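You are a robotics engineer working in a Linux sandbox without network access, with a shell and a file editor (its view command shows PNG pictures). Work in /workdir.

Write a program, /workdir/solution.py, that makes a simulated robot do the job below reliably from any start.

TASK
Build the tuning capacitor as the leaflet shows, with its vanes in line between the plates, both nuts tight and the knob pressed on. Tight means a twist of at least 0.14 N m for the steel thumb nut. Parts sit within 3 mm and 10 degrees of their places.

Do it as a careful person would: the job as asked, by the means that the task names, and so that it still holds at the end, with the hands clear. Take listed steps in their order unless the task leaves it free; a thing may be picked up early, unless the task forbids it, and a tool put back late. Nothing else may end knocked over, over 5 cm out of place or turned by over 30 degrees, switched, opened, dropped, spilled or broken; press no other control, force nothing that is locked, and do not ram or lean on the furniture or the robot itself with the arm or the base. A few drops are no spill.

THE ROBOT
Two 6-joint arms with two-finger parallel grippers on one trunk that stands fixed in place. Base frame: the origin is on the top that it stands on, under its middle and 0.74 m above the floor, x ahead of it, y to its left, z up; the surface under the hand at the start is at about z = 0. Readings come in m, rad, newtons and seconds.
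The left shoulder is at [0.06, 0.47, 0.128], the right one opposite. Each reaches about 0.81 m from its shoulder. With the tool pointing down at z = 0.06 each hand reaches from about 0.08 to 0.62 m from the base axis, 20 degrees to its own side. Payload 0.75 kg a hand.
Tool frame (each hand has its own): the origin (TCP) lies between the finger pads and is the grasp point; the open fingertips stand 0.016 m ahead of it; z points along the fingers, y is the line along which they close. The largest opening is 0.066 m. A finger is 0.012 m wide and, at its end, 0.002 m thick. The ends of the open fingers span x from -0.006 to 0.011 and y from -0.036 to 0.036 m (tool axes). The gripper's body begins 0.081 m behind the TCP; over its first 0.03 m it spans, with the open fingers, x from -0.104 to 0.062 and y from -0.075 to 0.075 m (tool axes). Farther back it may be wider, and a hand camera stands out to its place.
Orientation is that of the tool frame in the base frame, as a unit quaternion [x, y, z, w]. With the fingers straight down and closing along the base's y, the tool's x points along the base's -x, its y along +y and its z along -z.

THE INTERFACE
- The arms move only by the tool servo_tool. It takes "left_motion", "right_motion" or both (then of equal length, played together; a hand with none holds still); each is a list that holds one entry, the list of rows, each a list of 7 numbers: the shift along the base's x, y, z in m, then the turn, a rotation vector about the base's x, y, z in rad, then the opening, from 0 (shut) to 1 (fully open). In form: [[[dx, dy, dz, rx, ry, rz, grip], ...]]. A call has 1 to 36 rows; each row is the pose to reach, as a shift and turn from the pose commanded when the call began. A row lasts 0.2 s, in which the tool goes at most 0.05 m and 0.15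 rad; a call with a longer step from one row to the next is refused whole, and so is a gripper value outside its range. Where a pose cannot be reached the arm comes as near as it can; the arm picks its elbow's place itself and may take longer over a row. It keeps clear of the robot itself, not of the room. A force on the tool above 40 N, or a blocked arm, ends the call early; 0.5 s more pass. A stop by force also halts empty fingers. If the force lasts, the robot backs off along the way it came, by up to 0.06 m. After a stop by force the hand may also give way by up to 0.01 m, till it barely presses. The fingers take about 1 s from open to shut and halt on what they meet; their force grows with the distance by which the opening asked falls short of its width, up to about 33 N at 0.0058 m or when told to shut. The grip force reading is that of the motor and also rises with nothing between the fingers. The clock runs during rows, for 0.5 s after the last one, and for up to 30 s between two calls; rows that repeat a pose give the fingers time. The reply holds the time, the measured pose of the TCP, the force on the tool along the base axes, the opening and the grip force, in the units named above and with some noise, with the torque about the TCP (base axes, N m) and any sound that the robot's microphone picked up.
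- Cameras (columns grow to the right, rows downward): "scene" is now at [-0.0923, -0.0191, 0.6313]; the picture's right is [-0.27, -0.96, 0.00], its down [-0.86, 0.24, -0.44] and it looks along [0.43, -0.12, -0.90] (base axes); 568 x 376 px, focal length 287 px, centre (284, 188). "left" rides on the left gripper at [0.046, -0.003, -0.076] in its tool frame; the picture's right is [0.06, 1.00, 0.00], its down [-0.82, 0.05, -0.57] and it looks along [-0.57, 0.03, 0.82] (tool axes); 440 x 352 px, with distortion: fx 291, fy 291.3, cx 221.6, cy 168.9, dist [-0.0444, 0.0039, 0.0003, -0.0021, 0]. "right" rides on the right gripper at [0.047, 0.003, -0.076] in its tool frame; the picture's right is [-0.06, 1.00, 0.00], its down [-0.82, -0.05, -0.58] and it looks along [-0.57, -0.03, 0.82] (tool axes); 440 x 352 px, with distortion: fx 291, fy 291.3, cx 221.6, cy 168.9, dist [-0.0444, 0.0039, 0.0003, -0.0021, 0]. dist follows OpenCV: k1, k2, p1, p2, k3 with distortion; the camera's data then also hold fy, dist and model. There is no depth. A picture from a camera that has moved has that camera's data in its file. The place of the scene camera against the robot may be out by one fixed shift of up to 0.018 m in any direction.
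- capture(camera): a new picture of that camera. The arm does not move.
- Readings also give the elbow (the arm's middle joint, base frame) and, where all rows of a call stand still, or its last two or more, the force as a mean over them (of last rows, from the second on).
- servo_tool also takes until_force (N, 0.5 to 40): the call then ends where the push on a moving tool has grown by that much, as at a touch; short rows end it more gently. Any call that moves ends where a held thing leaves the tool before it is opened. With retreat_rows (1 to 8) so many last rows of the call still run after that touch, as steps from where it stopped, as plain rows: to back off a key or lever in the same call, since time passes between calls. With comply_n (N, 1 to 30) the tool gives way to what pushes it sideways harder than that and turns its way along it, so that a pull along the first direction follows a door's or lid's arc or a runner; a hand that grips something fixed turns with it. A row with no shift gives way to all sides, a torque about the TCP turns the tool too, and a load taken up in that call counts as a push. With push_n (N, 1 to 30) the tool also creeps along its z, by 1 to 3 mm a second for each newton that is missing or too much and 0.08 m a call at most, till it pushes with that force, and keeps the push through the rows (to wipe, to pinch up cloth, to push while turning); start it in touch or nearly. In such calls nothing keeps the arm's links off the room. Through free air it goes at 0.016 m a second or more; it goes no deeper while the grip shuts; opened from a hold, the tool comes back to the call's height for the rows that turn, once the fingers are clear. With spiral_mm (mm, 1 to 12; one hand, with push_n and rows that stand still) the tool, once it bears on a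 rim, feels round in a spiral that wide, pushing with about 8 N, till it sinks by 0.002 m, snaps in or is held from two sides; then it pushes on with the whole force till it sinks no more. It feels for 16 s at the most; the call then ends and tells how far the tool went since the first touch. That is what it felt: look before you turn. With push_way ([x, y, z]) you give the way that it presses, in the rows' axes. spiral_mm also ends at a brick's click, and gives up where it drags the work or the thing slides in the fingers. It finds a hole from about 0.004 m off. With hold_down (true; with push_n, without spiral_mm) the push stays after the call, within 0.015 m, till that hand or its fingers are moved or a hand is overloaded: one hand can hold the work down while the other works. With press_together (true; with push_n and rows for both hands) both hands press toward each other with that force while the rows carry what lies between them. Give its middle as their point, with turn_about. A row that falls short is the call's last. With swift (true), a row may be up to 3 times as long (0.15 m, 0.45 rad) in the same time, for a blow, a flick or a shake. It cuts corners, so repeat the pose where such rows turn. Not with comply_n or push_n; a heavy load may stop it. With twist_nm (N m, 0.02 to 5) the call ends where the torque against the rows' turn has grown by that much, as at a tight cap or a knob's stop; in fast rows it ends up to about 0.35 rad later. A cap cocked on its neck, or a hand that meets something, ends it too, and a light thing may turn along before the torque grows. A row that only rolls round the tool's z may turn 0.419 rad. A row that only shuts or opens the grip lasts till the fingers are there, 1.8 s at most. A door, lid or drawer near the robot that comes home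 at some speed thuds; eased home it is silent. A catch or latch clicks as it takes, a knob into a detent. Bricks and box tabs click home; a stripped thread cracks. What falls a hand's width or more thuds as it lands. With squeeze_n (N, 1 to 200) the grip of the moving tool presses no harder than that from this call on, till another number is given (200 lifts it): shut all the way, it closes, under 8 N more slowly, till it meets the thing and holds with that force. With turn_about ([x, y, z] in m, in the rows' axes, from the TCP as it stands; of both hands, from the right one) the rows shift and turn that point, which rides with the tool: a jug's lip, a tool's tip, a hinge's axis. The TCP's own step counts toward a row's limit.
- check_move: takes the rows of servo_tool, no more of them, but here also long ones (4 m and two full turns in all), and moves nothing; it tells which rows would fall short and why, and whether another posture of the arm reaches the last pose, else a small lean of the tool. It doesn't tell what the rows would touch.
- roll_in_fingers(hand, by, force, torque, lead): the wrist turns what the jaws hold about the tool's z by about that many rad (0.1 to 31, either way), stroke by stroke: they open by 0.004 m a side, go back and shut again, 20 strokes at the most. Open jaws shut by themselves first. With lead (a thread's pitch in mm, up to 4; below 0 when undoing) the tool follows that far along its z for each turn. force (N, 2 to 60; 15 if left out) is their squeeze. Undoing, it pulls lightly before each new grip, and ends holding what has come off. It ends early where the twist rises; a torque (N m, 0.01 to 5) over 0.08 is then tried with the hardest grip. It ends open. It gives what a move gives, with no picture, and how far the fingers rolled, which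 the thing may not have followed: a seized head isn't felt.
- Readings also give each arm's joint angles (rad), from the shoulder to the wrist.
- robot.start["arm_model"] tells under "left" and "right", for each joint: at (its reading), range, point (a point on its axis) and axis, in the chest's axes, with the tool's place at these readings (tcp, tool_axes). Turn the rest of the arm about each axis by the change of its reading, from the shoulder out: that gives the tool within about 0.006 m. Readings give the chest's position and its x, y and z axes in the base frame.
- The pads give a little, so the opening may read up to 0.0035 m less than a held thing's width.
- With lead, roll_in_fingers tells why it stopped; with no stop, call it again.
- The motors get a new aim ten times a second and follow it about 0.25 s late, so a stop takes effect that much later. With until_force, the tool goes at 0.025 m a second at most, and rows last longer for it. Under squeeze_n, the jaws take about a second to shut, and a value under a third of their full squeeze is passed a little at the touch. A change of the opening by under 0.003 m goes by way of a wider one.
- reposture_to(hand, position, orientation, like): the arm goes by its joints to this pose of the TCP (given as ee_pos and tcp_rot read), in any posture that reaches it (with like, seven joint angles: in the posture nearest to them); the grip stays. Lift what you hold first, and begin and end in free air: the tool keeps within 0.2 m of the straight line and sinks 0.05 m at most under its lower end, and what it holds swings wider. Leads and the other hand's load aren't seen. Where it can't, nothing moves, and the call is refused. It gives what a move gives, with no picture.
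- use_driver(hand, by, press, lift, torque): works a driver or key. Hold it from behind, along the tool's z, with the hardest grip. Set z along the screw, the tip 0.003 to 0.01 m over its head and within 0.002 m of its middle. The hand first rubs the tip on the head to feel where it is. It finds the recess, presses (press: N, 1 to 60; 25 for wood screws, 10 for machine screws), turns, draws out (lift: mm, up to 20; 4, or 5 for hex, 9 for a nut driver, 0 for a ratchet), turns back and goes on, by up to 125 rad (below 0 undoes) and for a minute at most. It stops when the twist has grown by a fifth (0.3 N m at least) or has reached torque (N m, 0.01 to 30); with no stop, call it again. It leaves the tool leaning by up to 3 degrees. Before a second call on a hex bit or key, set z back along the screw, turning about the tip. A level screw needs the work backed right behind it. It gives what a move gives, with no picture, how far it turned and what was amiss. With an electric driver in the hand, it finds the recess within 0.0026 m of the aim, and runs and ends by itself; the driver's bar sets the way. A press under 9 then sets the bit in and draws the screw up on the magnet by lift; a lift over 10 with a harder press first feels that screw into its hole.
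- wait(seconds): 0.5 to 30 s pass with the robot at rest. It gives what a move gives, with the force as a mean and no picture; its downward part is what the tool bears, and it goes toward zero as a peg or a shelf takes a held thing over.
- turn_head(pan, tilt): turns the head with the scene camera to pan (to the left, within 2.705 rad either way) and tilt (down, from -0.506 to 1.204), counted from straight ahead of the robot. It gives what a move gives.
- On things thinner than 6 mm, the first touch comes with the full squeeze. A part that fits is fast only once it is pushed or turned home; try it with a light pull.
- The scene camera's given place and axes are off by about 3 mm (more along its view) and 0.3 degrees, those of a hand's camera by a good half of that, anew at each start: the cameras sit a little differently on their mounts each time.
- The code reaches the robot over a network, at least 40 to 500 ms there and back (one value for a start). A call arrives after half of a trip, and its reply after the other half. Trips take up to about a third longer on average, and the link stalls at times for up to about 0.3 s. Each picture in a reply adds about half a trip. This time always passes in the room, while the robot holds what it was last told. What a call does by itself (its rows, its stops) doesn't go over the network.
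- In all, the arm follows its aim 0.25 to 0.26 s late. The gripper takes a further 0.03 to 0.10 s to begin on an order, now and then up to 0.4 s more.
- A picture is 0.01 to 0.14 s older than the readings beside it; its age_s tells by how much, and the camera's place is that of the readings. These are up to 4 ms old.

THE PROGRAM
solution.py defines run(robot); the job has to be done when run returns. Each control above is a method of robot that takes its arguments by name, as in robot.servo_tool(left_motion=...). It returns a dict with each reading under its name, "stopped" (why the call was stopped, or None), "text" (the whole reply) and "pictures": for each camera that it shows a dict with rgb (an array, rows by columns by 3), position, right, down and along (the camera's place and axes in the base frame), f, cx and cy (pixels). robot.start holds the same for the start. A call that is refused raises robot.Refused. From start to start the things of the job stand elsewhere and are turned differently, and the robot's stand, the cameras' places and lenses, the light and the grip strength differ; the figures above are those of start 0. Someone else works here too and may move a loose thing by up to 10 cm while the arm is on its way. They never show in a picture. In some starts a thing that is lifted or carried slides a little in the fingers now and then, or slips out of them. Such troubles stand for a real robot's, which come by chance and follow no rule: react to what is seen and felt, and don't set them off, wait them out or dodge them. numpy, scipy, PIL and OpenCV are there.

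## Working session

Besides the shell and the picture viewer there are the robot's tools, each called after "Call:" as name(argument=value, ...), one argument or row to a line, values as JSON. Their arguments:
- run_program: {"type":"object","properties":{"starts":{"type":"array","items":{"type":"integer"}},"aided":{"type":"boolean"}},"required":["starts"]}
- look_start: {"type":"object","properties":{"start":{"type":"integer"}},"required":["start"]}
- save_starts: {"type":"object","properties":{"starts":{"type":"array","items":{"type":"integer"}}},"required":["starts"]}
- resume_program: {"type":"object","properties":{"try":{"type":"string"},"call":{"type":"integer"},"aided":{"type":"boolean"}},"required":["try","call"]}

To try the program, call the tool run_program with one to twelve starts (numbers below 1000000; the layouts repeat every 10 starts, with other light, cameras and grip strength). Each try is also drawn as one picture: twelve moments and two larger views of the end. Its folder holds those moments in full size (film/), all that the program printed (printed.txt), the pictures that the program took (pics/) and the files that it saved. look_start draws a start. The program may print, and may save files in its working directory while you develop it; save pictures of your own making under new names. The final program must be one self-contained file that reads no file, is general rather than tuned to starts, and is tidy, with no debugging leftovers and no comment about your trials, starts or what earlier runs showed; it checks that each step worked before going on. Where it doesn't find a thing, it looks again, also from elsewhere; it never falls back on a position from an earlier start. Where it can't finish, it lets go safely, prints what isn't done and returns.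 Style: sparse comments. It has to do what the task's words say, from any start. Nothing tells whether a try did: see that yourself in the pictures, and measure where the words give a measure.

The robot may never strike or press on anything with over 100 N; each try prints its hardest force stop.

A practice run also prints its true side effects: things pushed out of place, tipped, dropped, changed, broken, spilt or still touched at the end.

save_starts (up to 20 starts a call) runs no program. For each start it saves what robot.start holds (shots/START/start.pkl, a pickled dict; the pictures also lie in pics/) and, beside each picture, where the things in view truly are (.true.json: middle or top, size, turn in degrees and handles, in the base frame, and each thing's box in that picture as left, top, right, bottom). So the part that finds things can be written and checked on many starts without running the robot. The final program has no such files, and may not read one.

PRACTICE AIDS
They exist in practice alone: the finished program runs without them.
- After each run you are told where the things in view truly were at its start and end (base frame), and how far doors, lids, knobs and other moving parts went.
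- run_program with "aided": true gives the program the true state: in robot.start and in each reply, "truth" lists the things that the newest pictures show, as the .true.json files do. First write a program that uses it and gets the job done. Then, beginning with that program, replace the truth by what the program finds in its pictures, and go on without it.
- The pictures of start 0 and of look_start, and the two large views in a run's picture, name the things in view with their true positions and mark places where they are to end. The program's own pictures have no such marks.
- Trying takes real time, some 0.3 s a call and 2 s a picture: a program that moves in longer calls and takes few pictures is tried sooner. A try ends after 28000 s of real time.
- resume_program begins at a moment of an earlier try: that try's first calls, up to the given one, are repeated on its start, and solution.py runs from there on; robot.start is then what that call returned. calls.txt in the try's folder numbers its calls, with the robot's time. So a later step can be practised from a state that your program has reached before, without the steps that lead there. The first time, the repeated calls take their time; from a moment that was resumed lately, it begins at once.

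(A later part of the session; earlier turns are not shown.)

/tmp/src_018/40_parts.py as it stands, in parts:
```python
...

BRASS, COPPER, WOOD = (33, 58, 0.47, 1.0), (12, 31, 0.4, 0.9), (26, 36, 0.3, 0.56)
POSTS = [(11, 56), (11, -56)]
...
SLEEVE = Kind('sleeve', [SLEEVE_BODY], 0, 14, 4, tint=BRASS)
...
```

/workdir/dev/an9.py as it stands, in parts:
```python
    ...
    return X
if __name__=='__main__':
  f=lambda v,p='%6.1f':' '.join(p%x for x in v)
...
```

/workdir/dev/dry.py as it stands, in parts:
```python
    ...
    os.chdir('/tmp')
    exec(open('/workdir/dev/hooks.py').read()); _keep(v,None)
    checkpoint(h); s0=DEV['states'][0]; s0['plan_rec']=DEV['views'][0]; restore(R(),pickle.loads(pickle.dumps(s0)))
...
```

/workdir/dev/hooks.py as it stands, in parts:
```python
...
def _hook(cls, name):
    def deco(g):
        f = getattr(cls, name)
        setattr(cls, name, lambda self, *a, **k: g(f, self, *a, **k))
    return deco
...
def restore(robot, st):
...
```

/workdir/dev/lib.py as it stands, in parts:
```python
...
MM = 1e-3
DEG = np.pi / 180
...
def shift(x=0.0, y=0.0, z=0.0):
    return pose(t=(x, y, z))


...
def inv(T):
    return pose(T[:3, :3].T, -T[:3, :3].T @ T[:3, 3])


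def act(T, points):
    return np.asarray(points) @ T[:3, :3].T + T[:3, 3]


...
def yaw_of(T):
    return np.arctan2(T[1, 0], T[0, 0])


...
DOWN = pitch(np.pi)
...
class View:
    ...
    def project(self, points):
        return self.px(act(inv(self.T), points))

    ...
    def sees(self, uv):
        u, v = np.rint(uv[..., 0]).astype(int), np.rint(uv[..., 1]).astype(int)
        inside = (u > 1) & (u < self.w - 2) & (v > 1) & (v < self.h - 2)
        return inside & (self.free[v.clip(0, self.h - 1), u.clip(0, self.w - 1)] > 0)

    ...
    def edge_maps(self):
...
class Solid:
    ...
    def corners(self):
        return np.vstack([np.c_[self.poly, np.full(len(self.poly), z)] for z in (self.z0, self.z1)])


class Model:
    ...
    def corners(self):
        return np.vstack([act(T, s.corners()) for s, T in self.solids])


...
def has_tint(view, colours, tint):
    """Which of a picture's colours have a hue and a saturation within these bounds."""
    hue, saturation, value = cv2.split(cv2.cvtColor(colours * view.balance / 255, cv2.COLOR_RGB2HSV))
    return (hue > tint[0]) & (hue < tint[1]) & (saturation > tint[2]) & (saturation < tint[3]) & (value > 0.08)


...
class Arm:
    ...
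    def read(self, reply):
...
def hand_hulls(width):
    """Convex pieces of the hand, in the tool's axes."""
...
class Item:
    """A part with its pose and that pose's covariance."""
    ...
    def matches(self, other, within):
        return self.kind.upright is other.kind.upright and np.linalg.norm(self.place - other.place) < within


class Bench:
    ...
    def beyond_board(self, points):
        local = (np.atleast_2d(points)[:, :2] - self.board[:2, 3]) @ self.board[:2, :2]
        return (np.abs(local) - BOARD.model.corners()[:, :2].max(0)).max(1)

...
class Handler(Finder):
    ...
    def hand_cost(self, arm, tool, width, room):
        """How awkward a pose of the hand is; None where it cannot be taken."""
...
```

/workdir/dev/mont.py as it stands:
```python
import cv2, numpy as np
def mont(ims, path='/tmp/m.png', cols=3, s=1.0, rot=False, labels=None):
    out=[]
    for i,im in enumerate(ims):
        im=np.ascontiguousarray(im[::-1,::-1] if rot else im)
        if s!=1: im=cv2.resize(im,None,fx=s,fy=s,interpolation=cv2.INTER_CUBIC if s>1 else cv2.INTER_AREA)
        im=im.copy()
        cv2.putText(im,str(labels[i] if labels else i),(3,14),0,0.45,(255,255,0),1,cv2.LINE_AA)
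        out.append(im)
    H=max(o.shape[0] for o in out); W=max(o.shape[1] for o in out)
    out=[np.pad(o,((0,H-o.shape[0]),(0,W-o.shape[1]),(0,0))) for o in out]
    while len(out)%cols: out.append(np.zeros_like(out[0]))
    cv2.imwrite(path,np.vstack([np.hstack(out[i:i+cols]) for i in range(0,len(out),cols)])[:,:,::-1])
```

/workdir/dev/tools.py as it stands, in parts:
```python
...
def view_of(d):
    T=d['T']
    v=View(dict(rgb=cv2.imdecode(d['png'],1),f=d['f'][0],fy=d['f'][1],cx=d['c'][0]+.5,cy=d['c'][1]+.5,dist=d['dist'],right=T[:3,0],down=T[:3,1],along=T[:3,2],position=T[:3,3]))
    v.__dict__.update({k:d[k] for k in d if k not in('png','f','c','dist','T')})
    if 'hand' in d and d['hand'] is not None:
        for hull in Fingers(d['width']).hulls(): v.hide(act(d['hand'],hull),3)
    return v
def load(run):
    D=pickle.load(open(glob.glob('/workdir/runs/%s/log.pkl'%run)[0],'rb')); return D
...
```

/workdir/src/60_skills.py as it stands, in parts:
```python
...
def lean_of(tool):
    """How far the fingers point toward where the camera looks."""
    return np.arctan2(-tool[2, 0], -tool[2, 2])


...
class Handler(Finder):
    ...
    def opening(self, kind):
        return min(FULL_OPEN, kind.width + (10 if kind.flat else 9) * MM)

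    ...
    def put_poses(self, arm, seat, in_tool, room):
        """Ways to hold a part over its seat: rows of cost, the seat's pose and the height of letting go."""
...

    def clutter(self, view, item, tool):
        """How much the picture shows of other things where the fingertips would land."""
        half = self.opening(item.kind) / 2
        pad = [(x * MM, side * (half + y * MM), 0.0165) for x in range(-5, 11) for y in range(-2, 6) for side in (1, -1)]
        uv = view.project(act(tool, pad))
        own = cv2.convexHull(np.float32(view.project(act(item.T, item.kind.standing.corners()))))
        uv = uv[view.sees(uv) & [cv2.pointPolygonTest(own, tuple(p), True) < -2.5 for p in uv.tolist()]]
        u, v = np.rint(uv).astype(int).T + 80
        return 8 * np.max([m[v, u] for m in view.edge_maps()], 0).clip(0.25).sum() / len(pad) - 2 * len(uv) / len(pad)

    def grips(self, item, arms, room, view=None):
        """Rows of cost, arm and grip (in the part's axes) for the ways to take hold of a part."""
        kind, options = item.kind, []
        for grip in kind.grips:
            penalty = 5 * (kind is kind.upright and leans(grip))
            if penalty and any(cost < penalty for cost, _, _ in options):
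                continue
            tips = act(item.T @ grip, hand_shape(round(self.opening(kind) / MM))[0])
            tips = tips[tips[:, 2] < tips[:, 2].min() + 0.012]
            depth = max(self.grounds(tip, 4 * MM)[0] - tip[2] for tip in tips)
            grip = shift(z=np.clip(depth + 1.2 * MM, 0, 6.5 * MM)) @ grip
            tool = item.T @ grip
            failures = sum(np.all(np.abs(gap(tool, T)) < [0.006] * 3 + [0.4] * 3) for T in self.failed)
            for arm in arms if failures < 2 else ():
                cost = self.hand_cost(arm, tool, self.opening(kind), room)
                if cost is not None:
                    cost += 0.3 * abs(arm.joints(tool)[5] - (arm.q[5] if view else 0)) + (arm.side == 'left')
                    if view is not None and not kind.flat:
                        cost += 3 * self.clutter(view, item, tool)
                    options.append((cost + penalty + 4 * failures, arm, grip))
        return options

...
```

```bash
cd /workdir; cat dev/tools.py dev/show.py dev/build.py; cat dev/hooks.py | head -120
```

```text
import sys,pickle,glob,os; sys.path.insert(0,'/workdir/dev')
exec(''.join(open(f).read() for f in sorted(glob.glob('/workdir/src/*.py'))))
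from mont import mont
np.set_printoptions(precision=2,suppress=True,linewidth=190)
def draw(v,model,T,s=2,im=None,col=(255,0,255)):
    if im is None:
        im=(255*(v.rgb/255.)**0.75).astype(np.uint8)
        im=cv2.resize(im,None,fx=s,fy=s,interpolation=cv2.INTER_CUBIC)
    E=shown_edges(model,T); uv,n,ok=across(v,T,E)
    for p in uv[ok]: cv2.circle(im,tuple(int(x) for x in np.rint((p+0.5)*s-0.5)),1 if s>2 else 0,col,-1)
    return im
def view_of(d):
    T=d['T']
    v=View(dict(rgb=cv2.imdecode(d['png'],1),f=d['f'][0],fy=d['f'][1],cx=d['c'][0]+.5,cy=d['c'][1]+.5,dist=d['dist'],right=T[:3,0],down=T[:3,1],along=T[:3,2],position=T[:3,3]))
    v.__dict__.update({k:d[k] for k in d if k not in('png','f','c','dist','T')})
    if 'hand' in d and d['hand'] is not None:
        for hull in Fingers(d['width']).hulls(): v.hide(act(d['hand'],hull),3)
    return v
def load(run):
    D=pickle.load(open(glob.glob('/workdir/runs/%s/log.pkl'%run)[0],'rb')); return D
def rect(v,T,a,b,s=5,grid=10):
    xs,ys=np.meshgrid(np.arange(-a,a,1/s),np.arange(b,-b,-1/s))
    uv=v.project(act(T,np.stack([xs,ys,0*xs],-1)*MM))
    im=(255*(v.sample(uv).clip(0,255)/255.)**.7).astype(np.uint8)
    for k in range(-int(a//grid),int(a//grid)+1):
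        for j in range(-int(b//grid),int(b//grid)+1):
            cv2.circle(im,(int((k*grid+a)*s),int((b-j*grid)*s)),2 if k==0 or j==0 else 1,(0,255,0),-1)
    return im
def bundle(make,p0,views,Tws,sig=None,its=(5,3,2,1.5,1.5,1.5),loc=None,show=True):
    """views: list of lists (one per world pose)."""
    names=list(p0); p=np.array([p0[k] for k in names],float); p00=p.copy()
    sig=np.array([(sig or {}).get(k,1.0) for k in names])
    loc=np.sqrt(np.diag(spread(.25,.25,.15,.15) if loc is None else loc))
    flat=[(g,v) for g,vs in enumerate(views) for v in vs]
    Tws=list(Tws); dl=np.zeros((len(flat),6)); n=len(p); G=len(Tws); N=n+6*G+6*len(flat)
    for reach in its:
        M=make(**dict(zip(names,p))); Ms=[make(**dict(zip(names,p+1e-3*e))) for e in np.eye(n)]
        H=np.zeros((N,N)); b=np.zeros(N); res=[]
        for k,(g,v) in enumerate(flat):
            T=inv(v.T)@Tws[g]@exp6(dl[k]); eye=inv(T)[:3,3]
            A=M.edges(eye); on=A[:,6]>0; uv,nr,ok=across(v,T,A); on&=ok
            if on.sum()<5: continue
            f,w=find_edges(v,uv[on],nr[on],reach); r=((f-uv[on])*nr[on]).sum(1)
            J=np.zeros((on.sum(),N))
            for i,m in enumerate(Ms):
                B=m.edges(eye)
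                if len(B)==len(A): J[:,i]=((v.px(act(T,B[on,:3]))-uv[on])*nr[on]).sum(1)/1e-3
            for i,d in enumerate(np.eye(6)*1e-5):
                J[:,n+6*g+i]=J[:,n+6*G+6*k+i]=((v.px(act(T@exp6(d),A[on,:3]))-uv[on])*nr[on]).sum(1)/1e-5
            u=w/(1+(r/max(.35,reach/4))**2)/.4
            H+=(J.T*u)@J; b+=J.T@(u*r); res.append((w*(abs(r)<.8)).mean())
        W=np.r_[sig**-2,np.tile(np.r_[[.02]*3,.003,.003,.1]**-2,G),np.tile(loc**-2,len(flat))]
        b-=W*np.r_[p-p00,np.zeros(6*G),dl.ravel()]; H+=np.diag(W)
        x=np.linalg.solve(H,b); p+=x[:n]; dl+=x[n+6*G:].reshape(-1,6)
        Tws=[T@exp6(x[n+6*g:n+6*g+6]) for g,T in enumerate(Tws)]
    sd=np.sqrt(np.diag(np.linalg.inv(H)))[:n]
    if show:
        print(' '.join('%s=%.2f(%.2f)'%t for t in zip(names,p,sd))); print('scores',np.array(res)); print('poses',[log6(T)*1e3 for T in Tws]); print('local rms',dl.std(0)*1e3)
    M=make(**dict(zip(names,p)))
    return M,[(v,inv(v.T)@Tws[g]@exp6(dl[k])) for k,(g,v) in enumerate(flat)]
def crop(v,M,T,s=4,half=60):
    im=draw(v,M,T,s); c=v.px(act(T,M.corners())).mean(0)
    im=np.pad(im,((half*s,half*s),(half*s,half*s),(0,0))); x,y=(c.clip(0,[v.w,v.h])*s).astype(int)
    return im[y:y+2*half*s,x:x+2*half*s]
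def show(run,ids,s=1.5,cols=3,marks=True):
    D=load(run) if isinstance(run,str) else run; ims=[]
    for i in ids:
        d=D['views'][i]; im=(255*(cv2.imdecode(d['png'],1)/255.)**.8).astype(np.uint8)
        im=cv2.resize(im,None,fx=s,fy=s,interpolation=cv2.INTER_CUBIC)
        for F in d['fits'] if marks else ():
            for p in F['uv']: cv2.circle(im,tuple(int(x) for x in np.rint((p+.5)*s-.5)),0 if s<2.5 else 1,(255,0,255) if F['label']=='held' else (0,255,0),-1)
        cv2.putText(im,'v%d %s'%(i,d['tag']),(5,16),0,.55,(255,255,0),1); ims.append(im)
    h=max(i.shape[0] for i in ims); w=max(i.shape[1] for i in ims)
    ims=[np.pad(i,((0,h-i.shape[0]),(0,w-i.shape[1]),(0,0))) for i in ims]; ims+=[ims[0]*0]*(-len(ims)%cols)
    cv2.imwrite('/tmp/m.png',np.vstack([np.hstack(ims[k:k+cols]) for k in range(0,len(ims),cols)])[...,::-1])
exec(open('/workdir/dev/tools.py').read())
a=sys.argv; show(a[1],[int(x) for x in a[2].split(',')],float(a[3]) if len(a)>3 else 1.2,int(a[4]) if len(a)>4 else 3, len(a)<6)
import sys,glob
src=''.join(open(f).read() for f in sorted(glob.glob('/workdir/src/*.py')))
open('/workdir/dev/lib.py','w').write(src)
open('/workdir/solution.py','w').write(src+''.join('\n\n'+open(f).read() for f in sys.argv[1:]))
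import pickle, time, sys, traceback
DEV = dict(views=[], moves=[], T0=time.time(), calls=0, t=0, marks=[])
np.set_printoptions(precision=2, suppress=True, linewidth=200)
def say(*a): print('[%d %ds]' % (DEV['calls'], DEV['t']), *a)
def _wrap_robot(robot):
    class W:
        Refused = robot.Refused
        start = robot.start
        def __getattr__(self, name):
            f = getattr(robot, name)
            def g(**kw):
                DEV['calls'] += 1
                r = f(**kw)
                DEV['t'] = r.get('t', DEV.get('t'))
                if r.get('truth'): DEV['truth'] = r['truth']
                if name not in ('capture', 'check_move'): DEV.setdefault('raw', []).append(dict(call=DEV['calls'], name=name, kw=kw, tag=DEV.get('tag'), r={k: v for k, v in r.items() if k not in ('pictures', 'text', 'truth')}))
                extra = [l for l in r['text'].split('\n') if any(w in l for w in ('sound', 'heard', 'click', 'thud', 'crack'))]
                if r.get('stopped') or extra: say('!!', name, r.get('stopped'), extra)
                if name == 'check_move' and 'short' in r['text']: say('check', r['text'][:110])
                if name == 'capture' and kw['camera'] == 'scene': DEV['scene_truth'] = r.get('truth')
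                return r
            return g
    return W()
def _keep(v, arm):
    v.rec = dict(png=cv2.imencode('.png', v.rgb)[1], f=v.f, c=v.c, dist=v.dist, T=v.T, call=DEV['calls'], tag=DEV.get('tag'), fits=[], side='scene', hand=None, id=len(DEV['views']), truth=DEV.get('truth'))
    if arm: v.rec.update(q=v.q, side=arm.side, width=v.width, hand=arm.hand, balance=arm.balance, held=arm.held and (arm.held.kind.name, arm.held.T))
    DEV['views'].append(v.rec); DEV['view'] = v
def _hook(cls, name):
    def deco(g):
        f = getattr(cls, name)
        setattr(cls, name, lambda self, *a, **k: g(f, self, *a, **k))
    return deco
def _mark(view, label, model, T, score):
    if hasattr(view, 'rec'):
        E = shown_edges(model, T); uv, _, ok = across(view, T, E)
        view.rec['fits'].append(dict(label=label, T=T, score=score, uv=np.float32(uv[ok])))
def _it(i): return '%s(%d,%d,%d,%.2f)' % (i.kind.name, *i.T[:3, 3] * 1e3, i.score)
@_hook(Arm, 'look')
def _(f, self):
    v = f(self); _keep(v, self)
    return v
@_hook(Finder, 'overview')
def _(f, self):
    v = f(self); _keep(v, None)
    if self.eye is not None: v.rec['T'] = self.eye
    return v
@_hook(Finder, 'scene')
def _(f, self):
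    foot = self.foot; v = f(self); say('scene v%d' % v.rec['id'], '' if foot is self.foot else 'NOTE foot re-found, moved %s' % (log6(inv(foot) @ self.foot) * 1e3)); return v
@_hook(Finder, 'find_furniture')
def _(f, self, view):
    f(self, view); view.rec['T'] = view.T; say('board', log6(self.board) * 1e3, 'foot', log6(self.foot) * 1e3, 'leaflet', [T[:3, 3] * 1e3 for s, T in self.fixtures[3:]])
@_hook(Arm, 'follow')
def _(f, self, path, *a, **kw):
    q0, aim0 = self.q, self.aim
    r = f(self, path, *a, **kw)
    F = np.array(self.reply[self.side + '_wrist_force'])
    if len(path):
        miss = gap(self.tool(path[-1]), self.tool())
        DEV['moves'].append(dict(side=self.side, q0=q0, aim0=aim0, path=np.array(path), q=self.q, aim=self.aim, miss=miss, F=F, call=DEV['calls'], tag=DEV.get('tag'), kw=kw))
        if kw.get('contact') or np.abs(miss[:3]).max() > .005: say('   move z %.1f miss' % (self.tool()[2, 3] * 1e3), miss * 1e3, 'F', F)
    else: say('   jaws %.1f' % (self.width * 1e3), 'force', self.reply[self.side + '_gripper_force'])
    return r
@_hook(Arm, 'settle')
def _(f, self, goal, points, *a, **k):
    n = DEV['calls']; f(self, goal, points, *a, **k)
    say('   settle n=%d miss %.2f dz %.1f' % (DEV['calls'] - n, self.miss(goal, points) * 1e3, (self.tool()[2, 3] - goal[2, 3]) * 1e3))
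@_hook(Arm, 'bear')
def _(f, self, force):
    r = f(self, force); say('   bear %d z %.1f' % (force, self.tool()[2, 3] * 1e3), 'F', np.array(self.reply[self.side + '_wrist_force'])); return r
_search = search
def search(*a, **k):
    DEV['found'] = _search(*a, **k); DEV['searches'] = DEV.get('searches', 0) + 1; return DEV['found']
@_hook(Calibration, 'update')
def _(f, self, view, model, *a, **k):
    before = inv(view.arm.camera(view.q)) @ self.foot; foot = self.foot; view.rec.setdefault('cal', []).append(dict(foot=foot, prior=before, P=self.P, errors=view.arm.errors, mount=view.arm.mount))
    r = f(self, view, model, *a, **k); F = DEV['found']; _mark(view, 'foot', model, F.T, F.score); view.rec['T'] = view.T; view.rec['foot'] = self.foot
    by = log6(inv(foot) @ self.foot) * 1e3
    say('  cal v%d' % view.rec['id'], r, '%.2f n%d cost %.1f' % (F.score, F.count, F.cost), 'top moved', (act(inv(before) @ F.T, [0.011, 0, .115]) - [0.011, 0, .115]) * 1e3, 'NOTE foot by %s' % by if DEV.get('tag') and np.abs(by / [1, 1, 1, 15, 15, 15]).max() > 1.2 else '')
    return r
@_hook(Handler, 'refine')
def _(f, self, view, item, *a):
    T0 = item.T; r = f(self, view, item, *a); F = DEV['found']; _mark(view, item.kind.name, item.kind.standing, F.T, F.score)
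    say('  refine v%d' % view.rec['id'], '%.2f n%d' % (F.score, F.count), item.T[:3, 3] * 1e3, 'by', log6(inv(T0) @ item.T) * 1e3)
    return r
@_hook(Finder, 'sighted')
def _(f, self, view, kind, centre, radius):
    r = f(self, view, kind, centre, radius)
    for i in r: _mark(view, i.kind.name, i.kind.standing, inv(view.T) @ i.T, i.score)
    if view.rec['side'] != 'scene': say('  sighted v%d' % view.rec['id'], *map(_it, r))
    return r
@_hook(Finder, 'confirm')
def _(f, self, view, item, eye):
    r = f(self, view, item, eye); F = DEV['found']; _mark(view, item.kind.name, item.kind.standing, F.T, F.score)
    say('  confirm v%d %.2f z %.1f' % (view.rec['id'], F.score, (view.T @ F.T)[2, 3] * 1e3), r and _it(r) + ' tilt %.1f' % (tilt_of(r.T) / DEG), '' if r else 'NOTE unconfirmed'); return r
@_hook(Finder, 'seek')
def _(f, self, kind, place):
    say('NOTE seek', kind.name, place * 1e3); return f(self, kind, place)
@_hook(Handler, 'approach')
def _(f, self, arm, item, grip):
    r, view = f(self, arm, item, grip)
    say('  approach v%d' % DEV['view'].rec['id'], arm.side, item.T[:3, 3] * 1e3, r and (r.kind.name, round(r.score, 2), r.T[:3, 3] * 1e3, round(yaw_of(r.T) / DEG)))
    return r, view
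@_hook(Handler, 'grasp')
def _(f, self, arm, item, grip):
    T = item.T @ grip; say('  grasp', arm.side, _it(item), 'yaw', round(yaw_of(T @ DOWN) / DEG), 'lean', round(lean_of(T) / DEG))
    r = f(self, arm, item, grip)
    if not r: say('NOTE grasp failed')
    return r
@_hook(Handler, 'regard')
def _(f, self, arm, *a, **k):
    T0 = arm.held.T; view = f(self, arm, *a, **k); h = arm.held
    if h:
        free = view.free; view.free = np.ones_like(free); _mark(view, 'held', h.kind.model, arm.hand @ h.T, h.score); view.free = free
        say('  held v%d %.2f w%.1f' % (view.rec['id'], h.score, arm.width * 1e3), 'at', h.T[:3, 3] * 1e3, 'by', gap(T0, h.T) * 1e3, 'in foot', (inv(self.foot) @ arm.tool() @ h.T)[:3, 3] * 1e3)
    return view
@_hook(Finder, 'survey')
def _(f, self, *a, **k):
    f(self, *a, **k); say('survey v%d' % self.plan_view.rec['id'], *map(_it, self.items))
    if DEV.get('scene_truth'): say('truth', *['%s(%d,%d,%d|%d,%d)' % (t['name'].split()[-1], *np.array(t['centre']) * 1e3, t['yaw'], t['tilt']) for t in DEV['scene_truth'] if 'centre' in t and 'yaw' in t])
```

```bash
cd /workdir; python3 dev/show.py 018_start37 181,182,183,184 1.2 2
```

```text
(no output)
```

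View /tmp/m.png

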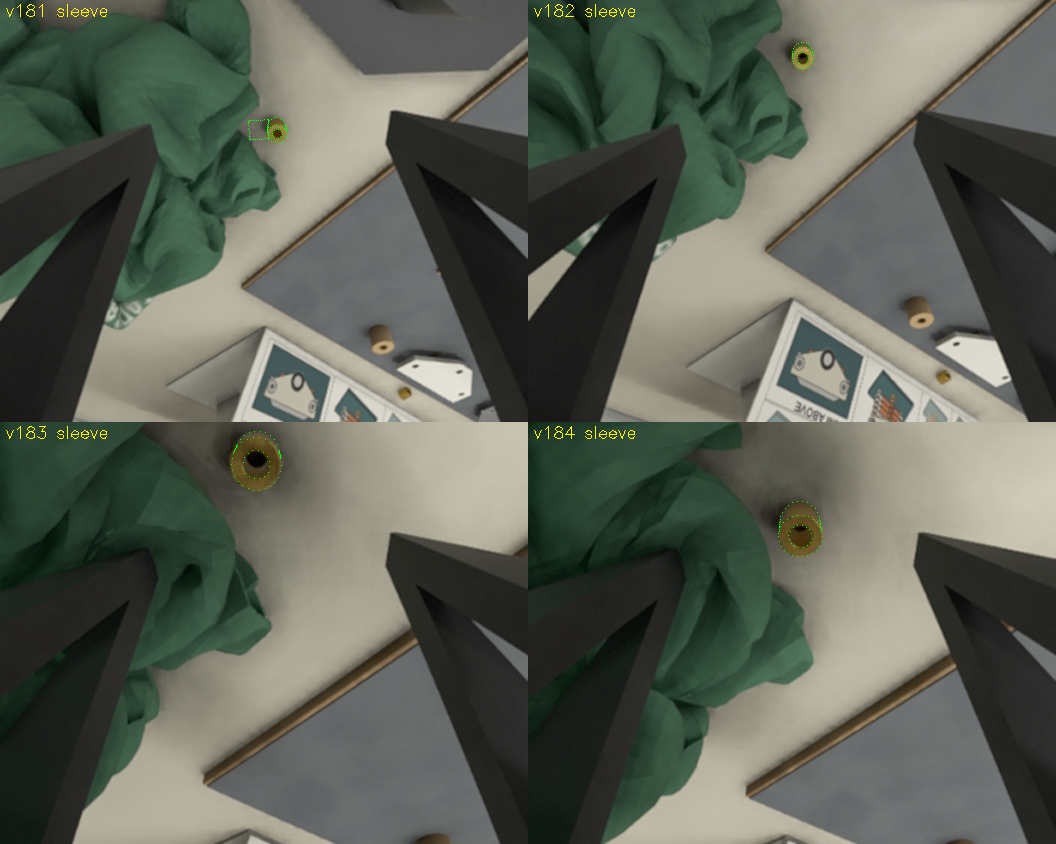

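```bash
cd /workdir; grep -n -B22 -A16 '!! servo_tool' runs/018_start37/printed.txt | grep -v "twist" | grep -B22 -A14 'force' | grep -A34 -m1 'sighted v181' | cut -c1-200
```

```text
433-[606 801s]   sighted v181 sleeve(230,-439,0,0.96) lying sleeve(239,-450,0,0.55)
434-[609 803s]   confirm v182 0.83 z -1.4 sleeve(230,-440,0,0.85) tilt 0.0 
435-[609 803s]   approach v182 right [ 234.02 -443.48    0.  ] ('sleeve', np.float32(0.85), array([ 230.48, -440.61,   -0.92]), 0)
436-[610 803s]   grasp right sleeve(230,-440,0,0.85) yaw 45 lean 0
437-[613 809s]   refine v183 0.63 n70 [ 230.67 -441.38    1.04] by [ 0.18 -0.77  1.96 -0.47 -1.65 -0.  ]
438-[615 811s]   refine v184 0.81 n72 [ 231.07 -441.65    1.02] by [ 0.4  -0.27 -0.01  0.1  -1.72 -0.  ]
439-[619 816s]    settle n=3 miss 0.56 dz 0.2
440:[620 818s] !! servo_tool stopped in row 4 (right hand): the force on the tool passed its limit at 47 N (the readings are from after the stop); the commanded pose is now the measured one []
441-[620 818s]    move z 31.1 miss [ 0.89  0.67  9.62  0.83  3.34 -4.44] F [-1.  -1.9  5.4]
442-the right arm did not arrive: stopped in row 4 (right hand): the force on the tool passed its limit at 47 N (the readings are from after the stop); the commanded pose is now the measured one
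443-[621 819s]    jaws 35.3 force 0.0
444-[624 824s] scene v185 
445-[624 824s] survey v185 plate(338,143,19,1.00) end plate(336,-64,19,1.00) knob(100,-118,9,0.98) sleeve(401,-37,0,0.90) sleeve(231,-438,0,0.90) sleeve(47,-100,0,0.90) nut(100,-53,8,1.00) nut(110,12,
446-[624 824s] NOTE seek sleeve [ 233.3  -439.56]
447-[627 850s]   sighted v186 sleeve(227,-436,0,0.94) lying sleeve(229,-449,0,0.55) lying sleeve(246,-348,9,0.52)
448-[628 850s] check right hand would fall short: row 24, 25, 26 (row 24: the arm would meet the robot's body; short by 0.014 m and
449-[629 850s] check right hand would fall short: row 19, 20, 21 (row 19: the arm would meet the robot's body; short by 0.011 m and
450-[630 850s] check right hand would fall short: row 23 (row 23: the arm would meet the robot's body; short by 0.006 m and 0.0 rad
451-[631 850s] check right hand would fall short: row 22, 23, 24 (row 22: the arm would meet the robot's body; short by 0.006 m and
452-[632 850s] check right hand would fall short: row 26, 27, 28 (row 26: the arm would meet the robot's body; short by 0.005 m and
453-[636 859s]   sighted v187 sleeve(227,-435,0,0.90) lying sleeve(239,-442,0,0.57)
454-[639 861s]   confirm v188 0.82 z 0.3 sleeve(227,-436,0,0.81) tilt 0.0 
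455-[639 861s]   approach v188 right [ 227.36 -436.19   -0.84] ('sleeve', np.float32(0.81), array([ 227.12, -436.27,   -0.93]), 0)
456-[640 861s] check right hand would fall short: row 13, 14, 15 (row 13: the arm would meet the robot's body; short by 0.006 m and
--
572-[812 1112s]    settle n=5 miss 0.97 dz -0.9
573-[813 1114s]    move z 138.8 miss [ 0.16 -0.25  0.41  4.45 -2.27  2.14] F [0.6 1.5 5.4]
574-[814 1114s]   held v233 0.57 w12.2 at [ 1.3  -0.25 20.89] by [-0.1   0.01  0.   -0.92  2.05  0.  ] in foot [ 11.31 -55.79 108.61]
575-[815 1116s]    move z 117.3 miss [ 0.23 -0.53  0.93 -0.33  0.51 -0.42] F [1.2 2.9 7.3]
576-[816 1116s]   held v234 0.67 w12.2 at [ 1.32 -0.2  20.89] by [ 0.02  0.05 -0.01 -0.32  2.53 -0.  ] in foot [ 11.11 -56.08  86.77]
577-[817 1117s]    move z 112.3 miss [ 0.86 -0.09  1.99 -3.34  2.4  -0.73] F [ 2.4 -0.2  6.6]
578-[818 1117s]   held v235 0.93 w12.2 at [ 1.27 -0.05 20.87] by [-0.06  0.15 -0.01 -0.01  2.89 -0.  ] in foot [ 11.34 -55.79  81.8 ]
579-[819 1119s]    jaws 22.2 force 0.1
580-[823 1123s]   cal v236 True 0.89 n152 cost 2.0 top moved [ 0.1  -0.27 -0.06] 
581-[823 1123s]   INSPECT v236 0.84 n43 [ 0.09  0.27 -1.05 -4.99 -4.6  -0.  ]
```

```bash
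cd /workdir; cat > /tmp/c1.py <<'EOF'
exec(open('/workdir/dev/tools.py').read())
D=load('018_start37')
ims=[]
for i in (182,188,20,30):
    v=view_of(D['views'][i])
    m=has_tint(v,v.img,(-1,361,0.35,1.1)).astype(np.uint8)
    m2=cv2.morphologyEx(m*v.free,cv2.MORPH_OPEN,np.ones((9,9),np.uint8))
    im=v.rgb.copy(); im[m>0]=im[m>0]//2+[0,0,120]; im[m2>0]=(255,0,0)
    ims.append(im)
cv2.imwrite('/tmp/m.png',np.vstack([np.hstack(ims[:2]),np.hstack(ims[2:])])[...,::-1])
EOF
python3 /tmp/c1.py; cat dev/t_all.py dev/drop.py dev/t_shaft.py; sed -n '120,200p' dev/hooks.py | cut -c1-160
```

```text
def run(robot):
    INJ.update(steps={0, 1, 2, 3, 16, 17, 19}, aside=INJ['rng'].choice([0, .01, .02]))
    print('aside', INJ['aside'])
    def plan(h):
        S = seats()
        for step in (0, 1, 2, 3, 19, 17, 16):
            try:
                if step == 0: install_next(h)
                else: pick_only(h, S[step], step)
            except Exception:
                print('NOTE FAILED step', step); traceback.print_exc(file=sys.stdout, limit=-3)
                try: h.unload()
                except Exception: pass
    drive(robot, plan)
INJ = dict(done=set(), rng=np.random.default_rng(int(abs(time.time() * 1e6)) % 2**31))
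@_hook(Handler, 'grasp')
def _(f, self, arm, item, grip):
    r = f(self, arm, item, grip)
    key = DEV['step']
    if r and key in INJ['steps'] and key not in INJ['done']:
        INJ['done'].add(key); rng = INJ['rng']
        d = rng.normal(0, 1, 2) * INJ['aside']; T = shift(*d) @ arm.tool() @ spin(rng.normal() * INJ['aside'] * 8)
        if INJ['aside'] and self.possible(arm, T): self.go(arm, T)
        say('NOTE INJECT drop', item.kind.name, (arm.tool() @ arm.held.T)[:3, 3] * 1e3)
        arm.jaws(min(.066, arm.width + .02)); arm.jaws(0)
        self.go(arm, arm.tool())
    return r
def pick_only(h, seat, step):
    DEV['tag'] = seat.kind.name; DEV['step'] = step; say('STEP', step, seat.kind.name)
    for _ in range(4):
        arm = h.arms[1]
        try: h.pick(seat); print('PICKED', seat.kind.name); h.unload(); return
        except Trouble as t: print(t); arm = next((o for o in h.arms if o.held), arm)
        last = arm.tool()[:2, 3]; h.unload(); h.survey(); h.seek(seat.kind, last)
def drive(robot, plan):
    robot = _wrap_robot(robot)
    h = Builder(robot)
    try:
        try: h.prepare(); plan(h); print('PLAN DONE')
        except Exception: traceback.print_exc(file=sys.stdout)
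        h.withdraw(); h.survey()
    except Exception: traceback.print_exc(file=sys.stdout)
    finally: dump(); print('real', time.time() - DEV['T0'], 'cpu', time.process_time()); print('-' * 1500)
def install_next(h):
    h.install(h.todo[0]); h.todo.pop(0)
    h.items = [item for item in h.items if any(item.kind.upright is later.kind for later in h.todo)]
_seek = Finder.seek
def _limited(self, *a):
    DEV['seeks'] = DEV.get('seeks', {}); n = DEV['seeks'][DEV['step']] = DEV['seeks'].get(DEV['step'], 0) + 1
    if n > 4: raise Stuck('dev: too many seeks')
    return _seek(self, *a)
Finder.seek = _limited
def run(robot):
    INJ.update(steps={0}, aside=INJ['rng'].choice([0, .01, .03]))
    drive(robot, install_next)
    if DEV.get('scene_truth'): say('truth', *['%s(%d,%d,%d|%d,%d)' % (t['name'].split()[-1], *np.array(t['centre']) * 1e3, t['yaw'], t['tilt']) for t in DEV['sc
_fit = fit
def fit(*a, **k):
    r = _fit(*a, **k); DEV.setdefault('fits', []).append((r, a[1])); del DEV['fits'][:-60]; return r
@_hook(Builder, 'find_on_rods')
def _(f, self, v, seat, place, *a, **k):
    DEV['fits'] = []; r = f(self, v, seat, place, *a, **k)
    F, model = max([x for x in DEV['fits'] if x[1].solids[0][0] is seat.kind.model.solids[0][0]], key=lambda x: x[0].merit)
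    _mark(v, 'held', model, F.T, F.score)
    say('  INSPECT v%d %.2f n%d' % (v.rec['id'], F.score, F.count), None if r is None else log6(inv(place) @ r) * 1e3)
    return r
@_hook(Builder, 'vane_angle')
def _(f, self, v):
    DEV['fits'] = []; r = f(self, v)
    F, model = max(DEV['fits'], key=lambda x: x[0].merit); _mark(v, 'held', model, F.T, F.score)
    say('  NOTE VANES v%d %.2f n%d' % (v.rec['id'], F.score, F.count), r and round(r / DEG, 1)); return r
@_hook(Builder, 'hover')
def _(f, self, arm, seat):
    r = f(self, arm, seat); say('  hover', arm.side, 'end %.1f' % (r[1] * 1e3), 'yaw', round(yaw_of(arm.tool() @ DOWN) / DEG), 'q', arm.q); return r
@_hook(Builder, 'tighten')
def _(f, self, arm, friction):
    r = f(self, arm, friction); say('  NOTE tighten', r, 'friction %.3f twist %.3f' % (friction, arm.twist)); return r
@_hook(Builder, 'regrip')
def _(f, self, arm, seat, found):
    say('NOTE regrip', log6(inv(seat.T) @ found) * 1e3); return f(self, arm, seat, found)
@_hook(Handler, 'relay')
def _(f, self, arm, item, grip, seat):
    say('  RELAY', arm.side, item.kind.name, 'lean', round(lean_of(grip) / DEG)); f(self, arm, item, grip, seat); say('  relayed to', self.items[-1].T[:3, 3] * 
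@_hook(Arm, 'roll')
def _(f, self, angle, *a, **k):
    r = f(self, angle, *a, **k); say('   roll %.2f -> q6 %.3f aim %.3f' % (angle, self.q[5], self.aim[5]), 'M', np.array(self.reply[self.side + '_torque']), 'F'
_KINDS = {k.name: k for k in Finder.KINDS + list(LYING.values())}
def checkpoint(h, **extra):
    it = lambda i: i and (i.kind.name, i.T, i.cov, i.score, getattr(i, 'origin', None))
    arms = [dict({k: v for k, v in a.__dict__.items() if k not in ('robot', 'reply', 'held', 'chain')}, chain=a.chain.__dict__, held=it(a.held)) for a in h.arms
    st = dict(arms=arms, foot=h.foot, P=h.calibration.P, board=h.board, eye=h.eye, failed=h.failed, todo=len(h.todo), plan=h.plan_view.rec['id'], planT=h.plan_v
              fixtures=[('holder' if s is HOLDER else 'leaflet', T) for s, T in h.fixtures[3:]], **{k: [it(i) for i in getattr(h, k)] for k in ('items', 'built'
    DEV.setdefault('states', {})[DEV['calls']] = st; say('CHECKPOINT', DEV['calls'])
def restore(robot, st):
    h = Builder.__new__(Builder); h.robot = robot; h.arms = []
    def it(r):
        if not r: return None
        i = Item(_KINDS[r[0]], r[1], r[2], r[3]); i.origin = r[4]; return i
    for d in st['arms']:
        a = Arm.__new__(Arm); a.__dict__.update(d); a.robot = robot; a.chain = Chain.__new__(Chain); a.chain.__dict__.update(d['chain']); a.held = it(d['held'])
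    h.calibration = Calibration(h.arms, st['foot']); h.calibration.P = st['P']; h.board, h.eye, h.failed = st['board'], st['eye'], list(st['failed'])
    for k in ('items', 'built', 'homes', 'misses'): setattr(h, k, [it(r) for r in st[k]])
    h.fixtures = MAST.at(np.eye(4)) + [(HOLDER if n == 'holder' else LEAFLET.model.solids[0][0], T) for n, T in st['fixtures']]; h.todo = seats()[20 - st['todo'
    d, T = st['plan_rec'], st['planT']
    h.plan_view = View(dict(rgb=cv2.imdecode(d['png'], 1), f=d['f'][0], fy=d['f'][1], cx=d['c'][0] + .5, cy=d['c'][1] + .5, dist=d['dist'], right=T[:3, 0], down
    for a in h.arms: a.read(robot.start) if a.side + '_joint angles' in robot.start else None
    return h, st['extra']
@_hook(Builder, 'install')
def _(f, self, seat):
    DEV['tag'] = seat.kind.name; DEV['step'] = 20 - len(self.todo); say('STEP', DEV['step'], seat.kind.name); checkpoint(self); return f(self, seat)
@_hook(Builder, 'line_up')
def _(f, self, arm, seat):
    DEV['tag'] = 'line up'; say('STEP 20 line'); checkpoint(self); return f(self, arm, seat)
def dump(**extra):
    DEV.update(extra)
    pickle.dump({k: v for k, v in DEV.items() if k not in ('view', 'found', 'fits')}, open('log.pkl', 'wb'))
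```

View /tmp/m.png

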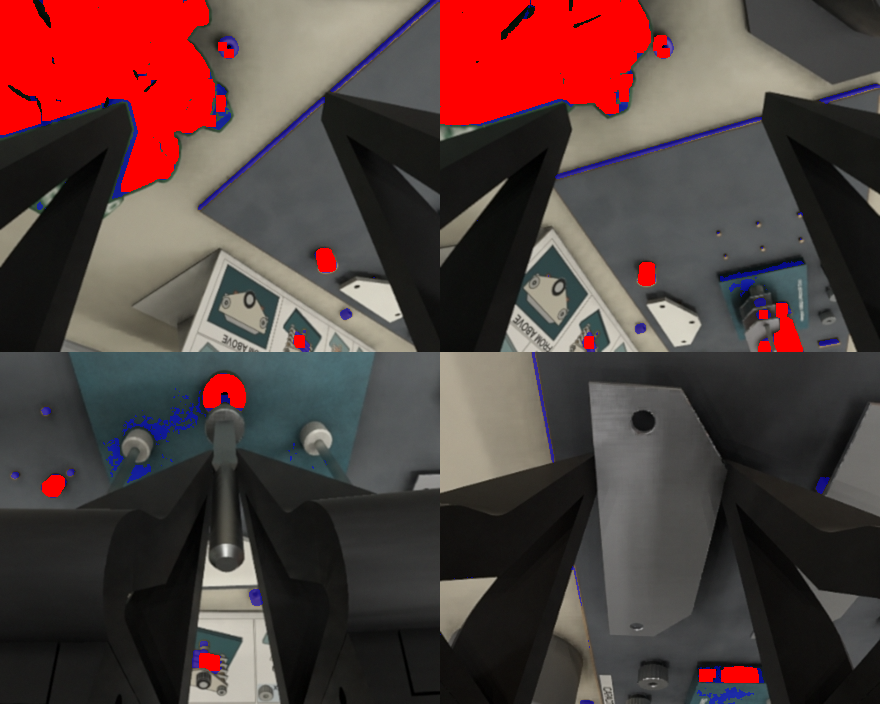

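```bash
cd /workdir; python3 - <<'EOF'
import re
p='src/60_skills.py'; s=open(p).read()
old=s[s.index('    def clutter('):s.index('    def grips(')]
new='''    def clutter(self, view, item, tool):
        """How much the picture shows of other things under the fingertips, or beside the board under their flanks."""
        own = cv2.convexHull(np.float32(view.project(act(item.T, item.kind.standing.corners()))))

        def pixels(points):
            uv = view.project(points)
            uv = uv[view.sees(uv) & [cv2.pointPolygonTest(own, tuple(p), True) < -2.5 for p in uv.tolist()]]
            return np.rint(uv).astype(int).T

        width = self.opening(item.kind)
        pad = [(x * MM, side * (width / 2 + y * MM), 0.0165) for x in range(-5, 11) for y in range(-2, 6) for side in (1, -1)]
        u, v = pixels(act(tool, pad)) + 80
        cost = 8 * (np.max([m[v, u] for m in view.edge_maps()], 0) - 0.25).clip(0).sum() / len(pad)
        flanks = act(tool, np.vstack([line for finger in hand_hulls(width)[:2] for line in np.linspace(finger[:4], finger[4:8], 12)]))
        if self.beyond_board(flanks).min() > 0:
            u, v = pixels(flanks)
            cost += 10 * has_tint(view, view.img, COLOURED)[v, u].sum() / len(flanks)
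        return cost

'''
s=s.replace(old,new); open(p,'w').write(s)
p='src/40_parts.py'; s=open(p).read()
s=s.replace("BRASS, COPPER, WOOD = (33, 58, 0.47, 1.0), (12, 31, 0.4, 0.9), (26, 36, 0.3, 0.56)","BRASS, COPPER, WOOD, COLOURED = (33, 58, 0.47, 1.0), (12, 31, 0.4, 0.9), (26, 36, 0.3, 0.56), (0, 360, 0.35, 1.0)")
open(p,'w').write(s)
EOF
cat > /tmp/c2.py <<'EOF'
exec(open('/workdir/dev/tools.py').read())
src=open('/workdir/dev/hooks.py').read()
exec(src[src.index('_KINDS ='):src.index("@_hook(Builder, 'install')")])
class R:
    start={}
    Refused=Exception
    def check_move(self,**k): return dict(text='')
def state(D,call):
    c=max(k for k in D['states'] if k<=call); st=D['states'][c]
    if 'plan_rec' not in st: st['plan_rec']=D['views'][st['plan']]
    st.setdefault('extra',{})
    return restore(R(),st)[0]
if __name__=='__main__':
    D=load('018_start37'); h=state(D,609); v=view_of(D['views'][182])
    item=Item(SLEEVE,shift(.2305,-.4406,0)); h.items=[i for i in h.items if not i.matches(item,.02)]+[item]
    room=h.room(item); arm=h.arms[1]; arm.q=D['views'][182]['q']
    for cost,a,grip in sorted(h.grips(item,[arm],room,v),key=lambda o:o[0])[:16]:
        T=item.T@grip; print('%.2f'%cost,round(yaw_of(T@DOWN)/DEG),round(lean_of(T)/DEG),'%.2f'%h.clutter(v,item,T), len(h.put_poses(a,h.todo[0],inv(grip),room)))
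EOF
python3 /tmp/c2.py; grep -n "grasp right sleeve(2[23][0-9],-4" runs/01[38]_start*/printed.txt
```

```text
runs/013_start27/printed.txt:399:[552 727s]   grasp right sleeve(230,-441,0,0.82) yaw 90 lean 0
runs/018_start37/printed.txt:436:[610 803s]   grasp right sleeve(230,-440,0,0.85) yaw 45 lean 0
runs/018_start37/printed.txt:458:[642 861s]   grasp right sleeve(227,-436,0,0.81) yaw 90 lean 0Traceback (most recent call last):
  File "/tmp/c2.py", line 14, in <module>
    D=load('018_start37'); h=state(D,609); v=view_of(D['views'][182])
                             ~~~~~^^^^^^^
  File "/tmp/c2.py", line 12, in state
    return restore(R(),st)[0]
           ~~~~~~~^^^^^^^^
  File "<string>", line 19, in restore
NameError: name '_keep' is not defined
```

```bash
cd /workdir; sed -i 's/^class R:/_keep=lambda *a:None\nDEV={}\nclass R:/' /tmp/c2.py; cp /tmp/c2.py dev/state.py; python3 /tmp/c2.py
```

```text
14.04 45 0 2.76 66
14.81 165 0 2.19 66
15.01 180 0 2.00 66
15.67 -15 0 2.59 66
16.38 0 0 2.50 66
16.73 -30 0 2.84 66
16.89 30 0 2.93 66
17.77 15 0 2.97 66
17.81 -150 0 2.91 66
18.36 60 0 2.56 66
19.01 150 0 2.55 66
19.58 105 0 1.86 66
20.57 -135 0 3.16 66
21.38 75 0 2.34 66
21.89 90 0 2.37 66
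21.91 120 0 1.97 66
```

```bash
cd /workdir; cat > /tmp/c3.py <<'EOF'
__name__='x'; exec(open('/workdir/dev/state.py').read())
D=load('018_start37'); h=state(D,609)
item=Item(SLEEVE,shift(.2305,-.4406,0)); h.items=[i for i in h.items if not i.matches(item,.02)]+[item]
room=h.room(item); arm=h.arms[1]; arm.q=D['views'][182]['q']
ims=[]
for k in (181,182):
  v=view_of(D['views'][k]); print(v.T[:3,3])
  for yaw in (45,90,135,165):
    T=item.T@SLEEVE.grips[yaw//15]; width=h.opening(SLEEVE)
    flanks = act(T, np.vstack([line for finger in hand_hulls(width)[:2] for line in np.linspace(finger[:4], finger[4:8], 12)]))
    im=v.rgb.copy()
    for p in v.project(flanks): cv2.circle(im,tuple(int(x) for x in p),1,(255,0,255),-1)
    ims.append(im[:220,100:360]); print(k,yaw,h.hand_cost(arm,T,width,room),h.clutter(v,item,T))
cv2.imwrite('/tmp/m.png',np.vstack([np.hstack(ims[:4]),np.hstack(ims[4:])])[...,::-1])
EOF
python3 /tmp/c3.py
```

```text
[ 0.16 -0.52  0.25]
181 45 5.739833077155909 2.675508677959442
181 90 14.563867482409526 2.1481904337803526
181 135 14.445274208243767 2.2305654287338257
181 165 7.624086667931682 2.360450466473897
[ 0.2  -0.48  0.24]
182 45 5.739833077155909 2.761548022429148
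182 90 14.563867482409526 2.36955426633358
182 135 14.445274208243767 2.350852857033412
182 165 7.624086667931682 2.1908488670984907
```

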